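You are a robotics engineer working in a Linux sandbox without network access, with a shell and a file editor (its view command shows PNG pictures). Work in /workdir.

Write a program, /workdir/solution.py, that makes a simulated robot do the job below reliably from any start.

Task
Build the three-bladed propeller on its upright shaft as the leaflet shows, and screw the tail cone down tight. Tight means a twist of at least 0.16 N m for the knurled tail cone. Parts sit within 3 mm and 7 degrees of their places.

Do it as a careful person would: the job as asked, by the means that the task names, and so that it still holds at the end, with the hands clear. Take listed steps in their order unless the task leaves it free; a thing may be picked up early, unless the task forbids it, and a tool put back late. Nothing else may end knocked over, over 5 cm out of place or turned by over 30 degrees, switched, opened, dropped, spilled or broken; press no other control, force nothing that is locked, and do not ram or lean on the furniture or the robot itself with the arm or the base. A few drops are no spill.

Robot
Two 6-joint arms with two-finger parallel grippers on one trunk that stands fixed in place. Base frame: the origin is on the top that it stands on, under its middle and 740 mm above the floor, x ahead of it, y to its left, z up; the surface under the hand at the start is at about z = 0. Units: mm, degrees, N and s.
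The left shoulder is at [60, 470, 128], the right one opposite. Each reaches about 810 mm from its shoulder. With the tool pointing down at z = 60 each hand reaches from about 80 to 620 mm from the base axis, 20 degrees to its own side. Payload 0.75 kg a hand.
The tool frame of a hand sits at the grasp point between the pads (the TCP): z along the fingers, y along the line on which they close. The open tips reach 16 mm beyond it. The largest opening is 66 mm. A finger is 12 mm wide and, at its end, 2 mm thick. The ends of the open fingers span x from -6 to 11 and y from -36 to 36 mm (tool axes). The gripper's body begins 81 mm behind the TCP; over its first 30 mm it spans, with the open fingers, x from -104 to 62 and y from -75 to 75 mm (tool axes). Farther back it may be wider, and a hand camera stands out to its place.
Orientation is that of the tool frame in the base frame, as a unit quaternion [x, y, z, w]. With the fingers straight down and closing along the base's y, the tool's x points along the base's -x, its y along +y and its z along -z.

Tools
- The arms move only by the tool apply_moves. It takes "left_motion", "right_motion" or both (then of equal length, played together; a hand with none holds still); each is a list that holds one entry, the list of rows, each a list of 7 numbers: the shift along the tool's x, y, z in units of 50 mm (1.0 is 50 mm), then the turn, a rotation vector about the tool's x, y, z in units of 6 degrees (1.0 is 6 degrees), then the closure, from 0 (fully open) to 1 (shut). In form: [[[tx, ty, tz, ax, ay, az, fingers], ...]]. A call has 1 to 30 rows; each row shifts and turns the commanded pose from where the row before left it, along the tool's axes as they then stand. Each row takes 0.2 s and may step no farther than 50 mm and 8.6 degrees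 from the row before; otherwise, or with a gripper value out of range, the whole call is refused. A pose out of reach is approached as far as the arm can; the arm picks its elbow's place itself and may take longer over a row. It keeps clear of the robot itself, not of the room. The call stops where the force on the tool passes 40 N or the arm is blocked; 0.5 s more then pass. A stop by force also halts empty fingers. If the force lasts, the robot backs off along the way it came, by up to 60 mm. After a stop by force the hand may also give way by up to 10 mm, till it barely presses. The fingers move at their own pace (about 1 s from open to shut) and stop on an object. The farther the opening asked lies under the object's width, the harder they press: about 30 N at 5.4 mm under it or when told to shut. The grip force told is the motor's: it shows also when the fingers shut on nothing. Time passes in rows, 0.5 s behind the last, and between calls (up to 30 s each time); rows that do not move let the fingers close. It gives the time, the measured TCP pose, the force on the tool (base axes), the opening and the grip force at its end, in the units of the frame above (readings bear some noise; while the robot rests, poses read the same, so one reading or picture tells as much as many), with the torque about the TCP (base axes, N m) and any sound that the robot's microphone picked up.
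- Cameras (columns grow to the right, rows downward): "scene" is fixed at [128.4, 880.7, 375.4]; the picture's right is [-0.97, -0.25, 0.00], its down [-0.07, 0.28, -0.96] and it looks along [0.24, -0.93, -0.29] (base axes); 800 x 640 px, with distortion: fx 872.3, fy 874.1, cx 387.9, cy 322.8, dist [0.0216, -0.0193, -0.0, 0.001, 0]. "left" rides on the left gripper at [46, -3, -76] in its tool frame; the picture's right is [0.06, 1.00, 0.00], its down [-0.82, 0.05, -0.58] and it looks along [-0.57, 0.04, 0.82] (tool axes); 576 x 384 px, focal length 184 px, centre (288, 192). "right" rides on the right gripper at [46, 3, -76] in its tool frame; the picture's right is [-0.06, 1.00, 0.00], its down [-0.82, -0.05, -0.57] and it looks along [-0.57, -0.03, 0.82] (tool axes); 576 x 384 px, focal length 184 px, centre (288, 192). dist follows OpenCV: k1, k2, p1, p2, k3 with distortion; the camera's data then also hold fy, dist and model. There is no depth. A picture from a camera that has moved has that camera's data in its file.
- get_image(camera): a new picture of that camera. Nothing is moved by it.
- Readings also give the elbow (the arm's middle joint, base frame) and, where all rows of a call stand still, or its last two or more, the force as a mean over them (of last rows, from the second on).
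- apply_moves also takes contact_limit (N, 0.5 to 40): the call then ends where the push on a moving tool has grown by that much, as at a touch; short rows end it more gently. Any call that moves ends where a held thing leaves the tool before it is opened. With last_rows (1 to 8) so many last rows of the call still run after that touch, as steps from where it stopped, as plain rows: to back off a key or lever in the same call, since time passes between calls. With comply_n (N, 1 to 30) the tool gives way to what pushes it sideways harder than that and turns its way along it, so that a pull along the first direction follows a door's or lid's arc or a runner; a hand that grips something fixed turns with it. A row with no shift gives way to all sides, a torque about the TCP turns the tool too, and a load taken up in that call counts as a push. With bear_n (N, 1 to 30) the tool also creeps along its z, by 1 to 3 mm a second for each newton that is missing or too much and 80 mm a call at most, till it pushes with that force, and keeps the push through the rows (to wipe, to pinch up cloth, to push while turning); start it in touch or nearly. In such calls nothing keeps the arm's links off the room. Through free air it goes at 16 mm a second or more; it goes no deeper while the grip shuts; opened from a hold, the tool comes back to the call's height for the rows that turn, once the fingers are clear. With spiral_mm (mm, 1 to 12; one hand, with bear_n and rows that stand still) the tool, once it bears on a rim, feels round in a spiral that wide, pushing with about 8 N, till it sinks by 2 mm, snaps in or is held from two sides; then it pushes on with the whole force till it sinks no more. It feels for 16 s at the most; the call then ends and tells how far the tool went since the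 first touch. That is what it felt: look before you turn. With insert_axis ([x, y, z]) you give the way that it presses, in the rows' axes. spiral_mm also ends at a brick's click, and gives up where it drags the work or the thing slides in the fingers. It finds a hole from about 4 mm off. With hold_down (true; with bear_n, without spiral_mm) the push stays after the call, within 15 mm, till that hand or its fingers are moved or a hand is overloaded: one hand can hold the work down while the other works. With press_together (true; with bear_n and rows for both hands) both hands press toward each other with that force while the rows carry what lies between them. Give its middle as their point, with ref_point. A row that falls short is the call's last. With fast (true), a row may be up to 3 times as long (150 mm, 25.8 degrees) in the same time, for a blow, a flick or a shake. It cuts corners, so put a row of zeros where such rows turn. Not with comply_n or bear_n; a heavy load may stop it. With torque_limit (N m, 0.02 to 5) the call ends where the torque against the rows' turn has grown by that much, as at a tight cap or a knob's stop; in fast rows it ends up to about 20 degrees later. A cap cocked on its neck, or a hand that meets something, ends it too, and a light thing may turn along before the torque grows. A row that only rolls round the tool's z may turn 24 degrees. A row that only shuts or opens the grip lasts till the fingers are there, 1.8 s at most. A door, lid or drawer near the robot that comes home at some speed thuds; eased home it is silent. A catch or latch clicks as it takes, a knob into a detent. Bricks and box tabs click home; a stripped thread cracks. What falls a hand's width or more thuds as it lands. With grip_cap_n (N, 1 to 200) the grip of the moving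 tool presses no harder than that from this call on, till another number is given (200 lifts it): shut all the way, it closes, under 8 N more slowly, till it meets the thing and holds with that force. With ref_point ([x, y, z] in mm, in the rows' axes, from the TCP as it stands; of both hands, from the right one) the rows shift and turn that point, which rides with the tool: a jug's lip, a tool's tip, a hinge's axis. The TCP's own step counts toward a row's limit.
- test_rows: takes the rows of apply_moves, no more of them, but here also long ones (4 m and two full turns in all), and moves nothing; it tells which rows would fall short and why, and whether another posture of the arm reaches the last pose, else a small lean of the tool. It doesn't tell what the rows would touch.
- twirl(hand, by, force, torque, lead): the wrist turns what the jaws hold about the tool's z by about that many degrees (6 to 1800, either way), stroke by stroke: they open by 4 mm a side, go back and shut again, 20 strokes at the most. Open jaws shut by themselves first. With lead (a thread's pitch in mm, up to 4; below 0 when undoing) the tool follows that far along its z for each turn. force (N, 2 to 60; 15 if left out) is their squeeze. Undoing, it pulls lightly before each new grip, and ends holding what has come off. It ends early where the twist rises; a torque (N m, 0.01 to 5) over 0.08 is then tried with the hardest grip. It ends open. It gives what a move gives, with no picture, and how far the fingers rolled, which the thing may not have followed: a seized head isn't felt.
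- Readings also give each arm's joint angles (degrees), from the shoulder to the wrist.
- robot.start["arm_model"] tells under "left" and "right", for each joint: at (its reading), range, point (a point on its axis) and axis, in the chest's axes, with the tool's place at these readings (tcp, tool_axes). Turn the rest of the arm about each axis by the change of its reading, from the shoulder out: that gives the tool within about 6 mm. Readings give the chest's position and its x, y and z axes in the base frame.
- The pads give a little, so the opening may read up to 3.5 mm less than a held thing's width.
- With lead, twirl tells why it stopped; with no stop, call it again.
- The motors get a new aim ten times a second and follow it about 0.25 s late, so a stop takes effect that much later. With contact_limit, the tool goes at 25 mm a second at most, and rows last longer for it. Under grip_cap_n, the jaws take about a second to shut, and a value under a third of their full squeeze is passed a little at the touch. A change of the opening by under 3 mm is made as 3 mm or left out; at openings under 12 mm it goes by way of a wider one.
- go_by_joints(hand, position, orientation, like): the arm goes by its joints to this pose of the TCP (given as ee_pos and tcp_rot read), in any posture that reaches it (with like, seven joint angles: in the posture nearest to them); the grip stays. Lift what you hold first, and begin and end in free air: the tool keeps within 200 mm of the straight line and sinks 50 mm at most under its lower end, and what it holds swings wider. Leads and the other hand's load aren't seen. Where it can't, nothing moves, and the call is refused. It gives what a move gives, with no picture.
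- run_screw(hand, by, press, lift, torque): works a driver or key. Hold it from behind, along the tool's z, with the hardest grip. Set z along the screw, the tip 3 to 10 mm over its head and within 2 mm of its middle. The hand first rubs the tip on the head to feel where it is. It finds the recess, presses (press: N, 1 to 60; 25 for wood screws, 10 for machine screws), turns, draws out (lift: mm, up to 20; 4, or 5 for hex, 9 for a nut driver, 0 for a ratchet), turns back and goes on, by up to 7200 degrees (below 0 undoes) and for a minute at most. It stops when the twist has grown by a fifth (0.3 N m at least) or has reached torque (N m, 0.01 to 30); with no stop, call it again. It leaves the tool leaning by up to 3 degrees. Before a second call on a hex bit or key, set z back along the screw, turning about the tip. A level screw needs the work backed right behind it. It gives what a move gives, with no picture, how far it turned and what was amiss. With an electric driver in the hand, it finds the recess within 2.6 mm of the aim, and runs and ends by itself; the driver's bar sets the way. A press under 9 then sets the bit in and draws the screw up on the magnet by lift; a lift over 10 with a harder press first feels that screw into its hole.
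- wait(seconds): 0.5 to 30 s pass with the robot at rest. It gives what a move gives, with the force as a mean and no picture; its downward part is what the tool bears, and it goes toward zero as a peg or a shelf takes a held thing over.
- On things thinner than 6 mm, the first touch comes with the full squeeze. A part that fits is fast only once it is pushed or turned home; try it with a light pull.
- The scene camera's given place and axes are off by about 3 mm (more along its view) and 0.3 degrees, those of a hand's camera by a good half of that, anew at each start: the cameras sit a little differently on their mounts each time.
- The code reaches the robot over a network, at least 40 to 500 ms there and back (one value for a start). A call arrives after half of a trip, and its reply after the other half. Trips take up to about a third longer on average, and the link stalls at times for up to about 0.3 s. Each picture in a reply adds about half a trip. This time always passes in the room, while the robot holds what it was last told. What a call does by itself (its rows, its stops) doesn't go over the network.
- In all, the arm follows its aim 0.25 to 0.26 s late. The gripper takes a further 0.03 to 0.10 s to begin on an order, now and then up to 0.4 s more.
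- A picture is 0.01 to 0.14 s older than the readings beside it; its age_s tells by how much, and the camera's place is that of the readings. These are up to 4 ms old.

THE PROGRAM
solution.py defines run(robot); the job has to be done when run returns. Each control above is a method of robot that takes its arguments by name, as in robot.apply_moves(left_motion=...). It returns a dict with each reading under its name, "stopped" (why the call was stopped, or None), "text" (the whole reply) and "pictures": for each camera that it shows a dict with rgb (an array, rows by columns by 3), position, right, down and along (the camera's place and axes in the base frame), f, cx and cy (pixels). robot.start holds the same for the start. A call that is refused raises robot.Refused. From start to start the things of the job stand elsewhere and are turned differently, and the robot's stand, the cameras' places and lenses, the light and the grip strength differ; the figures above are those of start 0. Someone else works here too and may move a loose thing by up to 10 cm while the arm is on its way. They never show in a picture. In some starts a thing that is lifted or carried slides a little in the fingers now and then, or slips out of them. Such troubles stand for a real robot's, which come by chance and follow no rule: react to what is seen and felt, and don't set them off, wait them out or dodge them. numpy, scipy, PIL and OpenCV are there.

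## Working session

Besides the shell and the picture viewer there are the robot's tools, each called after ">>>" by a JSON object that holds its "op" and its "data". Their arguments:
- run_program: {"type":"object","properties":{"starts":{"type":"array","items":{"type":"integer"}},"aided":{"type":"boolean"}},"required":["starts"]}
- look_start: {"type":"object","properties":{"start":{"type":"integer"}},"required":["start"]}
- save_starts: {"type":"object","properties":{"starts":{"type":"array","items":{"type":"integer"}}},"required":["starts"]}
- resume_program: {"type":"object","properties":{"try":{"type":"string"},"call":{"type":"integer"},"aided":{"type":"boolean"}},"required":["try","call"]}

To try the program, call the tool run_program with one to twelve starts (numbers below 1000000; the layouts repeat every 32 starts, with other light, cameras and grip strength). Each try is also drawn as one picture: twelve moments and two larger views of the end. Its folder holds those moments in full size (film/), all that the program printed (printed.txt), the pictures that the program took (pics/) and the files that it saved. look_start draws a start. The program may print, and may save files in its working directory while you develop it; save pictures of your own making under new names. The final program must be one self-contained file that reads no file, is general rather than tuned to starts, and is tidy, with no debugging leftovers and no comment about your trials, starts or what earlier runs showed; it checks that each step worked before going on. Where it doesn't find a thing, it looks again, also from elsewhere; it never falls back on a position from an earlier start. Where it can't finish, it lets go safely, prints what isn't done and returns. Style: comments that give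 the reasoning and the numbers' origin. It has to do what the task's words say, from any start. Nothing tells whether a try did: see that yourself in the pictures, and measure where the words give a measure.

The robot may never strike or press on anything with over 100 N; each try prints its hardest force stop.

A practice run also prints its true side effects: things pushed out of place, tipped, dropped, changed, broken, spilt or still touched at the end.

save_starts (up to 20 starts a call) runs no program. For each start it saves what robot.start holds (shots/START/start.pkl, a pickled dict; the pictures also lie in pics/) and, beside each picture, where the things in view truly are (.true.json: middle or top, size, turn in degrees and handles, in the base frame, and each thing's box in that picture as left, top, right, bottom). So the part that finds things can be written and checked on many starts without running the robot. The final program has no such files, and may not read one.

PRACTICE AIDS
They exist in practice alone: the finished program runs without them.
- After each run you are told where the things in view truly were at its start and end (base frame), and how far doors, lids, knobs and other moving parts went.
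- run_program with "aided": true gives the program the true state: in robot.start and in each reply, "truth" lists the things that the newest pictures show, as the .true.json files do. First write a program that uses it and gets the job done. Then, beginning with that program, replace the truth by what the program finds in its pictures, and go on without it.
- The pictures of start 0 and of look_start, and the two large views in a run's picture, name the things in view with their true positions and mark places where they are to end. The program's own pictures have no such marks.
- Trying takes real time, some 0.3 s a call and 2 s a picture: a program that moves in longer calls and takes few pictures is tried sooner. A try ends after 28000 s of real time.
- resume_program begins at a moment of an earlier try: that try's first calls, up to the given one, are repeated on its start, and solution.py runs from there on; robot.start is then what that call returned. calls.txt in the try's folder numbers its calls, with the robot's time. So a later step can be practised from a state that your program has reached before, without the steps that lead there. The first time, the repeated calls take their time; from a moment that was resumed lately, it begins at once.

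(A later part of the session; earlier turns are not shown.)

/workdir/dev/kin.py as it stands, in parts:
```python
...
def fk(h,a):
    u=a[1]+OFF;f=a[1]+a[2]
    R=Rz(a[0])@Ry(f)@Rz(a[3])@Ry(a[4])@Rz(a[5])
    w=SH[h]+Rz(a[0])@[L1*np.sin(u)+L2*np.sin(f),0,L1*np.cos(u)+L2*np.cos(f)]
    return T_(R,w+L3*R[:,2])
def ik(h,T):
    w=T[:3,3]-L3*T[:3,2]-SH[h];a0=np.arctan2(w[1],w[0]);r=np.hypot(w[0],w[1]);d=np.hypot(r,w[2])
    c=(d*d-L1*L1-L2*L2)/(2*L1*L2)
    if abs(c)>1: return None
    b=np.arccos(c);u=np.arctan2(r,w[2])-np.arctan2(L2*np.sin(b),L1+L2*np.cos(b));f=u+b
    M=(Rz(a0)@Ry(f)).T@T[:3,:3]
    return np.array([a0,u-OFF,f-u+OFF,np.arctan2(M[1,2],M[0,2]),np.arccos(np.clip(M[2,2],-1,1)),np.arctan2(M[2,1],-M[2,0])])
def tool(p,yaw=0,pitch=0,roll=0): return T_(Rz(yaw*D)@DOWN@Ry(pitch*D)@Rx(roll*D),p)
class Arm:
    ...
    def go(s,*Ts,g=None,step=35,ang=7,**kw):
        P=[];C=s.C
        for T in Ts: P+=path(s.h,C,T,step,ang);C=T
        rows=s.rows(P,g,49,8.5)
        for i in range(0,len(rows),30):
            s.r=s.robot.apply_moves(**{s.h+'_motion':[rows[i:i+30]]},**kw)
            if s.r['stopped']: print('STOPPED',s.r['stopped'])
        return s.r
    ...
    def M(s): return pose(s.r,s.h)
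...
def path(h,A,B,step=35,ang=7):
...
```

View /workdir/pics/side.png

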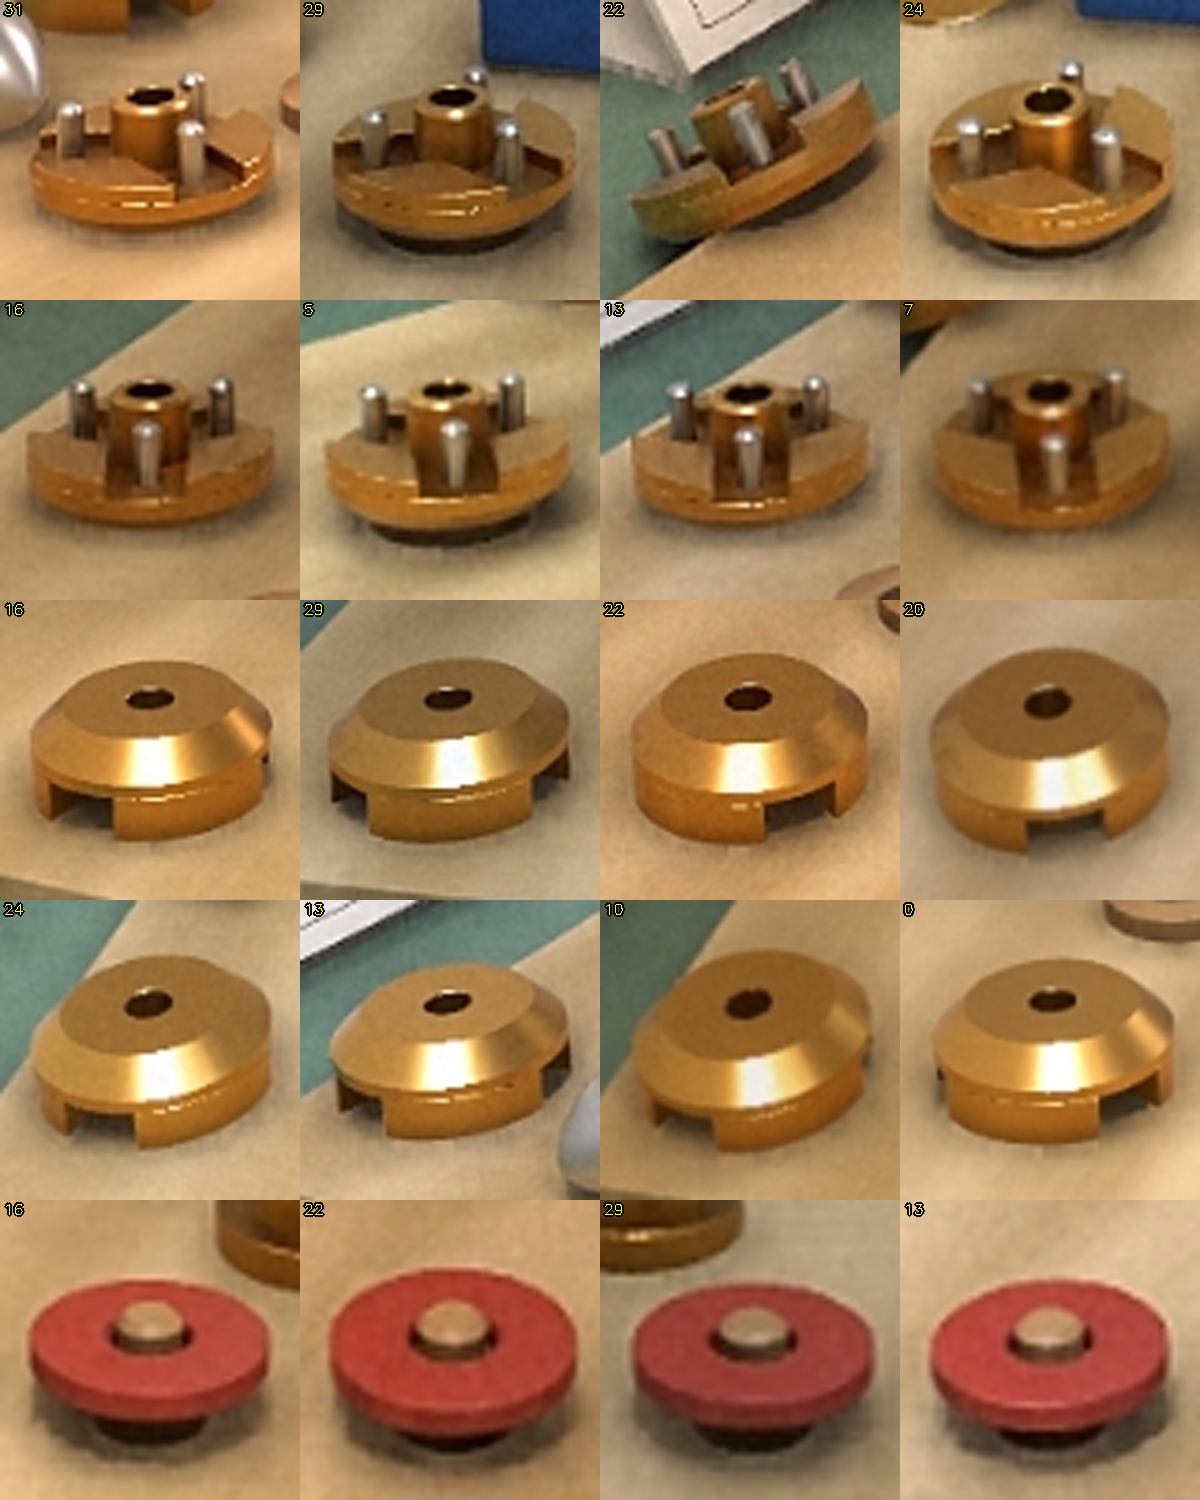

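```bash
cd /workdir
ls runs/003_start0 runs/004_start0; head -70 runs/004_start0/printed.txt | cut -c1-220
```

```text
runs/003_start0:
calls.txt
film
film.png
pics
printed.txt
solution.py
x.pkl

runs/004_start0:
calls.txt
film
film.png
log.pkl
pics
printed.txt
solution.py
still    [ 0.00  0.00  0.10] qc [  55.52   40.21   27.80    0.10  112.75   55.40] e [-0.02  0.39 -0.70 -0.00  0.45  0.00] tau [-0.19  1.98  2.46 -0.14  1.86  0.03] 
still    [ 0.00  0.00  0.40] qc [  55.52   40.21   27.80    0.10  112.75   55.40] e [-0.02  0.39 -0.80 -0.00  0.45  0.00] tau [ 0.35  1.51  2.16  0.06  1.82  0.03] 
dn75     [  0.10   0.65 -14.01] qc [ 55.52  33.86  53.83   0.09  93.06  55.37] e [-0.02  1.74 -0.23  0.01  0.24 -0.07] tau [ 0.15 -1.19 -5.84  0.03 -4.90  0.03] 
still    [ -0.00   0.15 -13.81] qc [ 55.52  33.86  53.83   0.09  93.06  55.37] e [-0.02  1.54  0.07  0.01  0.04 -0.07] tau [ 0.06 -0.84 -4.91 -0.03 -4.15  0.03] 
up20     [ -0.26  -0.35 -12.20] qc [ 55.52  34.38  49.10   0.10  97.27  55.38] e [-0.02  0.92  0.80  0.00 -0.47 -0.08] tau [-0.11  2.57  2.48 -0.11  0.86  0.00] 
still    [ 0.04 -0.15 -9.90] qc [ 55.52  34.38  49.10   0.10  97.27  55.38] e [-0.02  0.82  0.40  0.00 -0.17 -0.08] tau [ 0.57  2.17  2.00  0.18  0.58  0.02] 
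x5       [  3.04   0.06 -12.24] qc [ 55.98  33.54  50.55   0.10  96.67  55.84] e [-0.28  1.66 -0.55 -0.00  0.33 -0.34] tau [-0.72 -1.73 -5.62 -0.31 -4.53 -0.03] 
x5       [  2.24  -0.43 -13.18] qc [ 56.45  32.73  51.93   0.11  96.10  56.30] e [-0.25  1.57 -0.23  0.09  0.20 -0.30] tau [-0.51 -1.84 -5.88 -0.24 -4.61  0.00] 
x5       [  2.14   0.08 -12.92] qc [ 56.91  31.96  53.25   0.11  95.56  56.77] e [-0.21  1.74 -0.45  0.09  0.44 -0.27] tau [-0.37 -2.38 -6.42 -0.22 -4.77 -0.04] 
x5       [  2.84   0.69 -13.06] qc [ 57.39  31.21  54.51   0.12  95.04  57.24] e [-0.29  1.79 -0.61  0.08  0.36 -0.24] tau [-0.67 -1.35 -5.76 -0.31 -4.67 -0.08] 
x5       [  2.34   1.00 -12.80] qc [ 57.87  30.48  55.72   0.13  94.55  57.72] e [-0.17  1.82 -0.52  0.07  0.35 -0.22] tau [-0.20 -1.92 -5.91 -0.14 -4.40 -0.04] 
x-5      [ -1.36   0.79 -10.46] qc [ 57.39  31.21  54.51   0.12  95.04  57.24] e [ 0.11  0.99  0.39  0.08 -0.04  0.16] tau [-0.08  3.15  3.05 -0.03  0.93  0.01] 
x-5      [-2.06 -0.22 -6.02] qc [ 56.91  31.96  53.25   0.11  95.56  56.77] e [ 0.19  0.24  0.75  0.09 -0.26  0.23] tau [ 0.46  2.70  3.62  0.12  1.79  0.00] 
x-5      [-2.36 -0.73  3.52] qc [ 56.45  32.73  51.93   0.11  96.10  56.30] e [ 0.15 -0.63  0.37  0.09  0.10  0.20] tau [ 0.28  2.64  5.35  0.07  3.60  0.05] 
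x-5      [-3.36 -1.34  6.06] qc [ 55.98  33.54  50.55   0.10  96.67  55.84] e [ 0.22 -1.14  0.85  0.10 -0.17  0.26] tau [-0.38  2.55  5.68 -0.22  4.03  0.05] 
x-5      [-2.56 -0.95  5.70] qc [ 55.52  34.38  49.10   0.10  97.27  55.38] e [ 0.18 -0.98  0.50  0.10 -0.07  0.22] tau [ 1.03  2.06  5.47  0.38  4.21  0.03] 
y5       [-0.35 -2.85  6.35] qc [ 55.83  35.66  46.89   0.10  98.21  55.69] e [-0.13 -0.96  0.51  0.10  0.09 -0.09] tau [-0.36  2.34  5.53 -0.19  4.24 -0.01] 
y5       [-0.44 -3.35  6.70] qc [ 56.14  37.02  44.51   0.10  99.23  56.00] e [-0.24 -1.22  0.79  0.10 -0.03 -0.20] tau [-0.39  2.98  5.88 -0.21  4.35 -0.03] 
y5       [-0.53 -3.05  6.15] qc [  56.44   38.46   41.95    0.11  100.35   56.31] e [-0.14 -1.16  0.85  0.09 -0.15 -0.21] tau [-0.70  3.07  6.07 -0.34  4.68 -0.06] 
y5       [ 0.48 -2.55  5.80] qc [  56.74   40.03   39.14    0.11  101.59   56.61] e [-0.24 -0.83  0.36  0.09  0.01 -0.21] tau [-0.21  3.06  6.02 -0.12  4.90 -0.02] 
y5       [ 0.09 -2.95  4.85] qc [  57.04   41.76   36.00    0.12  103.00   56.90] e [-0.24 -1.26  1.30  0.08 -0.50 -0.20] tau [-0.25  3.36  6.02 -0.14  4.88 -0.03] 
y-5      [-0.72  1.35 -2.50] qc [  56.74   40.03   39.14    0.11  101.59   56.61] e [ 0.06  0.57 -0.64  0.09  0.41  0.09] tau [ 0.48 -2.08 -3.58  0.16 -2.76 -0.03] 
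y-5      [ -1.53   3.05 -14.55] qc [  56.44   38.46   41.95    0.11  100.35   56.31] e [ 0.26  1.94 -0.65  0.09  0.45  0.39] tau [ 0.32 -2.29 -6.07  0.09 -5.29  0.01] 
y-5      [ -1.04   2.85 -12.80] qc [ 56.14  37.02  44.51   0.10  99.23  56.00] e [ 0.26  2.08 -1.11  0.10  0.77  0.30] tau [-0.36 -1.90 -6.12 -0.18 -5.42  0.03] 
y-5      [ -0.65   2.05 -12.85] qc [ 55.83  35.66  46.89   0.10  98.21  55.69] e [ 0.17  1.74 -0.69  0.10  0.49  0.11] tau [ 0.00 -1.88 -6.13 -0.03 -5.22  0.03] 
y-5      [ -0.36   2.25 -13.10] qc [ 55.52  34.38  49.10   0.10  97.27  55.38] e [ 0.18  1.82 -0.60  0.10  0.43  0.22] tau [-0.08 -1.43 -5.74 -0.08 -4.92  0.01] 
z5       [  0.58   1.80 -12.20] qc [ 55.52  34.21  50.37   0.10  96.18  55.38] e [ 0.08  1.79 -0.77  0.10  0.52  0.12] tau [-0.29 -2.01 -5.86 -0.12 -4.64  0.05] 
z5       [  0.42   1.65 -14.01] qc [ 55.52  34.06  51.58   0.09  95.12  55.37] e [ 0.08  1.94 -0.68  0.11  0.48  0.13] tau [ 0.05 -1.29 -5.87 -0.01 -4.98  0.02] 
z5       [  0.26   1.50 -13.11] qc [ 55.52  33.95  52.73   0.09  94.08  55.37] e [ 0.08  1.85 -0.63  0.11  0.52  0.03] tau [ 0.28 -1.51 -5.98  0.06 -4.89  0.01] 
z5       [  0.50   1.45 -12.51] qc [ 55.52  33.86  53.83   0.09  93.06  55.37] e [-0.02  1.94 -0.83  0.11  0.64  0.03] tau [ 0.91 -1.87 -6.07  0.34 -4.73  0.05] 
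z5       [  0.04   0.80 -12.81] qc [ 55.53  33.80  54.89   0.09  92.06  55.37] e [-0.03  1.80 -0.69  0.11  0.54  0.03] tau [-0.06 -1.71 -6.07 -0.06 -4.78  0.02] 
z-5      [ -0.30  -0.05 -16.81] qc [ 55.52  33.86  53.83   0.09  93.06  55.37] e [-0.02  1.64  0.37  0.11 -0.06  0.03] tau [-0.33  3.45  2.26 -0.12  0.04  0.06] 
z-5      [ -0.24   0.00 -16.51] qc [ 55.52  33.95  52.73   0.09  94.08  55.37] e [-0.02  1.55  0.47  0.11 -0.18  0.03] tau [-0.06  3.35  2.40 -0.00  0.26  0.03] 
z-5      [ -0.38  -0.05 -15.01] qc [ 55.52  34.06  51.58   0.09  95.12  55.37] e [-0.02  1.44  0.42  0.11 -0.12  0.03] tau [ 0.07  3.53  2.37  0.02  0.13  0.03] 
z-5      [ -0.12   0.20 -12.70] qc [ 55.52  34.21  50.37   0.10  96.18  55.38] e [-0.02  1.19  0.33  0.10 -0.08  0.02] tau [-0.28  3.41  2.94 -0.12  0.78 -0.02] 
z-5      [ -0.36  -0.25 -11.30] qc [ 55.52  34.38  49.10   0.10  97.27  55.38] e [-0.02  1.02  0.50  0.10  0.03  0.02] tau [-0.15  3.62  2.85 -0.11  0.59  0.02] 
a1       [ 0.84 -1.15 -3.40] qc [55.74 35.26 47.58 -0.47 98.74 55.51] e [-0.24  0.04  0.52  0.27 -0.24 -0.11] tau [-0.71  3.13  4.22 -0.21  2.33 -0.01] 
a1       [-0.76 -1.75  2.40] qc [ 55.96  36.18  46.00  -1.04 100.23  55.63] e [ 0.04 -0.88  1.00 -0.06 -0.43  0.07] tau [-0.40  3.18  5.35 -0.01  3.52 -0.01] 
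a1       [-0.16 -2.15  6.10] qc [ 56.17  37.13  44.37  -1.61 101.75  55.72] e [-0.17 -1.03  0.63  0.31 -0.25 -0.02] tau [-0.33  2.81  5.96 -0.01  4.52 -0.05] 
a1       [-0.56 -2.05  5.20] qc [ 56.38  38.11  42.66  -2.17 103.30  55.78] e [-0.18 -1.21  1.14  0.27 -0.60 -0.08] tau [-0.01  2.47  5.47  0.14  4.28 -0.00] 
a-1      [ 0.14 -1.05  5.10] qc [ 56.17  37.13  44.37  -1.61 101.75  55.72] e [ 0.03 -0.23 -0.67 -0.29  0.75 -0.02] tau [-0.07 -0.90 -0.27 -0.12  0.43  0.00] 
a-1      [-0.56  1.15 -4.80] qc [ 55.96  36.18  46.00  -1.04 100.23  55.63] e [ 0.14  0.82 -0.40 -0.16  0.27  0.07] tau [-0.12 -2.04 -4.55 -0.14 -3.48  0.01] 
a-1      [ -0.66   1.75 -12.30] qc [55.74 35.26 47.58 -0.47 98.74 55.51] e [ 0.16  1.74 -0.58  0.07  0.46 -0.01] tau [ 0.44 -1.77 -5.82  0.10 -4.89  0.05] 
a-1      [ -1.06   1.85 -12.80] qc [ 55.52  34.38  49.10   0.10  97.27  55.38] e [ 0.18  1.52 -0.20  0.00  0.33  0.12] tau [ 0.24 -2.16 -6.18  0.04 -4.93  0.00] 
b1       [ -1.56   0.45 -12.30] qc [ 55.21  34.99  48.06   0.92  98.28  55.18] e [ 0.19  0.81  0.94 -0.22 -0.48  0.12] tau [-0.10  2.77  2.16 -0.13  0.38  0.06] 
b1       [-1.56 -0.85 -4.70] qc [ 54.89  35.61  47.00   1.74  99.30  55.00] e [ 0.11  0.19  0.70 -0.14 -0.10  0.10] tau [ 0.10  2.70  3.72 -0.08  2.08  0.01] 
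b1       [-0.76 -0.95  1.50] qc [  54.58   36.25   45.91    2.56  100.34   54.84] e [ 0.02 -0.45  0.59  0.04 -0.24  0.06] tau [ 0.13  2.84  5.07 -0.09  3.47  0.05] 
b1       [-2.26 -1.45  6.20] qc [  54.27   36.91   44.79    3.39  101.38   54.71] e [ 0.13 -1.11  0.81 -0.09 -0.18  0.19] tau [ 0.57  2.47  5.62 -0.00  4.34  0.03] 
b-1      [ 0.24 -0.95  3.90] qc [  54.58   36.25   45.91    2.56  100.34   54.84] e [-0.18 -0.35 -0.11  0.24  0.26  0.06] tau [ 0.17 -2.21 -3.18  0.20 -1.88 -0.03] 
b-1      [ 1.04 -0.85 -3.60] qc [ 54.89  35.61  47.00   1.74  99.30  55.00] e [-0.29  0.29  0.20  0.26 -0.10 -0.10] tau [-0.34 -1.65 -4.07 -0.02 -3.11 -0.06] 
b-1      [ 1.94 -0.15 -8.00] qc [ 55.21  34.99  48.06   0.92  98.28  55.18] e [-0.31  0.91 -0.06  0.38  0.02 -0.18] tau [-0.29 -2.23 -5.29  0.03 -3.99 -0.04] 
b-1      [  1.34  -0.25 -13.20] qc [ 55.52  34.38  49.10   0.10  97.27  55.38] e [-0.22  1.32  0.20  0.10  0.03 -0.08] tau [-0.68 -2.20 -6.21 -0.17 -4.90 -0.02] 
c1       [  1.04  -0.15 -13.00] qc [ 55.52  34.38  49.10   0.10  97.27  56.38] e [-0.12  1.32  0.30  0.20 -0.07 -0.28] tau [ 0.09  0.69 -1.80 -0.03 -2.32  0.00] 
c1       [  0.64  -0.95 -12.40] qc [ 55.52  34.38  49.11   0.10  97.27  57.38] e [-0.12  1.12  0.49  0.10 -0.17 -0.18] tau [ 0.04  2.72  2.21  0.11  0.46 -0.01] 
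c1       [  0.84  -0.15 -11.20] qc [ 55.52  34.38  49.11   0.10  97.27  58.38] e [-0.12  1.12  0.29  0.10 -0.17 -0.18] tau [ 0.06  0.38 -2.64  0.09 -2.78 -0.04] 
c1       [ 0.74 -0.05 -7.20] qc [ 55.52  34.38  49.11   0.10  97.27  59.38] e [-0.12  1.02 -0.41  0.10  0.43 -0.28] tau [-0.41  3.03  3.37 -0.08  1.48 -0.03] 
c-1      [ 0.74  0.35 -7.10] qc [ 55.52  34.38  49.11   0.10  97.27  58.38] e [-0.02  1.02 -0.41  0.00  0.33  0.22] tau [-0.19 -1.76 -4.37  0.03 -3.30  0.03] 
c-1      [ 0.44  0.45 -7.00] qc [ 55.52  34.38  49.11   0.10  97.27  57.38] e [-0.02  1.02 -0.41  0.00  0.33  0.42] tau [ 0.06  0.42 -1.01 -0.03 -1.41  0.03] 
c-1      [ 0.84  0.65 -8.50] qc [ 55.52  34.38  49.10   0.10  97.27  56.38] e [-0.02  1.02 -0.10  0.00  0.03  0.42] tau [-0.30  0.90 -0.44 -0.16 -1.14  0.03] 
c-1      [ 0.74  0.45 -8.30] qc [ 55.52  34.38  49.10   0.10  97.27  55.38] e [-0.02  1.02 -0.10  0.00  0.13  0.52] tau [-0.10 -1.29 -4.07  0.00 -3.34 -0.00] 
```

```bash
cd /workdir; cp solution.py dev/collect.py; cat > solution.py <<'E'
import sys
sys.path.insert(0,'/workdir/dev')
from kin import *
def run(robot):
    log=[];h='left';a=Arm(robot,h,log);out=open('out.txt','w')
    b=Arm(robot,'right',log);b.go(tool([444,-402,230]))
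    def show(t):
        q=ik(h,a.C)/D;r=a.r;e=ik(h,a.M)/D-q;j=np.array(r[h+'_joint angles'])[[0,1,3,4,5,6]]
        print('%-7s %5.1f'%(t,r['time_s']),a.M[:3,3]-a.C[:3,3],'q',q[[0,1,2,4]],'e',e,'j',(j-q)[[0,1,2,4]],'F',np.array(r[h+'_wrist_force']).round(),file=out)
    a.go(tool([320,150,230]));a.go(tool([320,150,150]));show('down')
    for i in range(4): a.r=robot.wait(seconds=.5);show('wait')
    a.r=robot.wait(seconds=5);show('wait5')
    for i in range(5): a.go(a.C);show('still')
    for i in range(2): a.r=robot.apply_moves(left_motion=[[[0]*7]*10]);show('still10')
    def mv(d,**k): T=a.C.copy();T[:3,3]+=d;a.go(T,**k);show(str(d).replace(' ',''))
    for d in [[1,0,0]]*6+[[-1,0,0]]*8: mv(d)
    def mj(k,d):
        q=ik(h,a.C);q[k]+=d*D;a.go(fk(h,q));show('j%d%+.1f'%(k,d))
    for k,d,n in ((0,.1,6),(0,-.1,8),(1,.5,7),(1,-.5,8),(2,.4,6),(2,-.4,7)):
        for i in range(n): mj(k,d)
    for d in [[0,0,-2]]*5: mv(d,contact_limit=20)
E
```

```text
(no output)
```

>>> {"op": "run_program", "data": {"starts": [0,33]}}

```text
start 0: the program ran to its end; ended at 74 s after 76 calls; force stops 0; side effects: none; picture: runs/008_start0/film.png
truly, at the start (base frame, mm): flanged stern bearing middle [229.0, 179.0, 26.0], turned 163.0 degrees; red thrust washer middle [270.0, 280.0, 22.0], turned -90.0 degrees; dowelled hub half middle [429.0, 113.0, 23.0], turned 1.0 degrees; propeller vane middle [163.0, -8.0, 6.0], turned -92.0 degrees; propeller vane middle [345.0, -100.0, 18.0], turned -172.0 degrees; propeller vane middle [463.0, -75.0, 17.0], turned 67.0 degrees; toothed hub half middle [360.0, 290.0, 22.0], turned -90.0 degrees; knurled tail cone middle [460.0, 302.0, 26.0], turned 39.0 degrees; blue shaft block middle [320.0, 75.0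, 64.0], turned -90.0 degrees; propeller board middle [345.0, 75.0, 18.0], turned -90.0 degrees; propeller leaflet middle [620.0, 134.0, 133.0], turned -92.0 degrees; yellow duster middle [329.0, 556.0, 13.0], its own corners [[216.0, 480.0, 1.0], [433.0, 486.0, 1.0], [429.0, 641.0, 1.0], [228.0, 640.0, 1.0]], 40% lying open
truly, at the end (base frame, mm): flanged stern bearing middle [229.0, 179.0, 26.0], turned 163.0 degrees; red thrust washer middle [270.0, 280.0, 22.0], turned -90.0 degrees; dowelled hub half middle [429.0, 113.0, 23.0], turned 1.0 degrees; propeller vane middle [163.0, -8.0, 6.0], turned -92.0 degrees; propeller vane middle [345.0, -100.0, 18.0], turned -172.0 degrees; propeller vane middle [463.0, -75.0, 17.0], turned 67.0 degrees; toothed hub half middle [360.0, 290.0, 22.0], turned -90.0 degrees; knurled tail cone middle [460.0, 302.0, 26.0], turned 39.0 degrees; blue shaft block middle [320.0, 75.0, 64.0], turned -90.0 degrees; propeller board middle [345.0, 75.0, 18.0], turned -90.0 degrees; propeller leaflet middle [620.0, 134.0, 133.0], turned -92.0 degrees; yellow duster middle [329.0, 556.0, 13.0], its own corners [[216.0, 480.0, 1.0], [433.0, 486.0, 1.0], [429.0, 641.0, 1.0], [228.0, 640.0, 1.0]], 40% lying open

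start 33: the program ran to its end; ended at 76 s after 76 calls; force stops 0; side effects: none; picture: runs/008_start33/film.png
truly, at the start (base frame, mm): flanged stern bearing middle [183.0, 269.0, 14.0], turned 92.0 degrees; red thrust washer middle [270.0, 230.0, 22.0], turned -90.0 degrees; dowelled hub half middle [396.0, 205.0, 23.0], turned 49.0 degrees; propeller vane middle [206.0, -154.0, 10.0], turned 76.0 degrees; propeller vane middle [343.0, -147.0, 30.0], turned -90.0 degrees; propeller vane middle [448.0, -151.0, 18.0], turned -90.0 degrees; toothed hub half middle [433.0, 110.0, 22.0], turned -109.0 degrees; knurled tail cone middle [458.0, -52.0, 26.0], turned 83.0 degrees; blue shaft block middle [320.0, 25.0, 64.0], turned -90.0 degrees; propeller board middle [345.0, 25.0, 18.0], turned -90.0 degrees; propeller leaflet middle [612.0, -19.0, 133.0], turned -90.0 degrees; yellow duster middle [328.0, 506.0, 13.0], its own corners [[216.0, 430.0, 1.0], [433.0, 436.0, 1.0], [429.0, 591.0, 1.0], [228.0, 590.0, 1.0]], 40% lying open
truly, at the end (base frame, mm): flanged stern bearing middle [183.0, 269.0, 14.0], turned 92.0 degrees; red thrust washer middle [270.0, 230.0, 22.0], turned -90.0 degrees; dowelled hub half middle [396.0, 205.0, 23.0], turned 49.0 degrees; propeller vane middle [206.0, -154.0, 10.0], turned 76.0 degrees; propeller vane middle [343.0, -147.0, 30.0], turned -90.0 degrees; propeller vane middle [448.0, -151.0, 18.0], turned -90.0 degrees; toothed hub half middle [433.0, 110.0, 22.0], turned -109.0 degrees; knurled tail cone middle [458.0, -52.0, 26.0], turned 83.0 degrees; blue shaft block middle [320.0, 25.0, 64.0], turned -90.0 degrees; propeller board middle [345.0, 25.0, 18.0], turned -90.0 degrees; propeller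 leaflet middle [612.0, -19.0, 133.0], turned -90.0 degrees; yellow duster middle [328.0, 506.0, 13.0], its own corners [[216.0, 430.0, 1.0], [433.0, 436.0, 1.0], [429.0, 591.0, 1.0], [228.0, 590.0, 1.0]], 40% lying open
```

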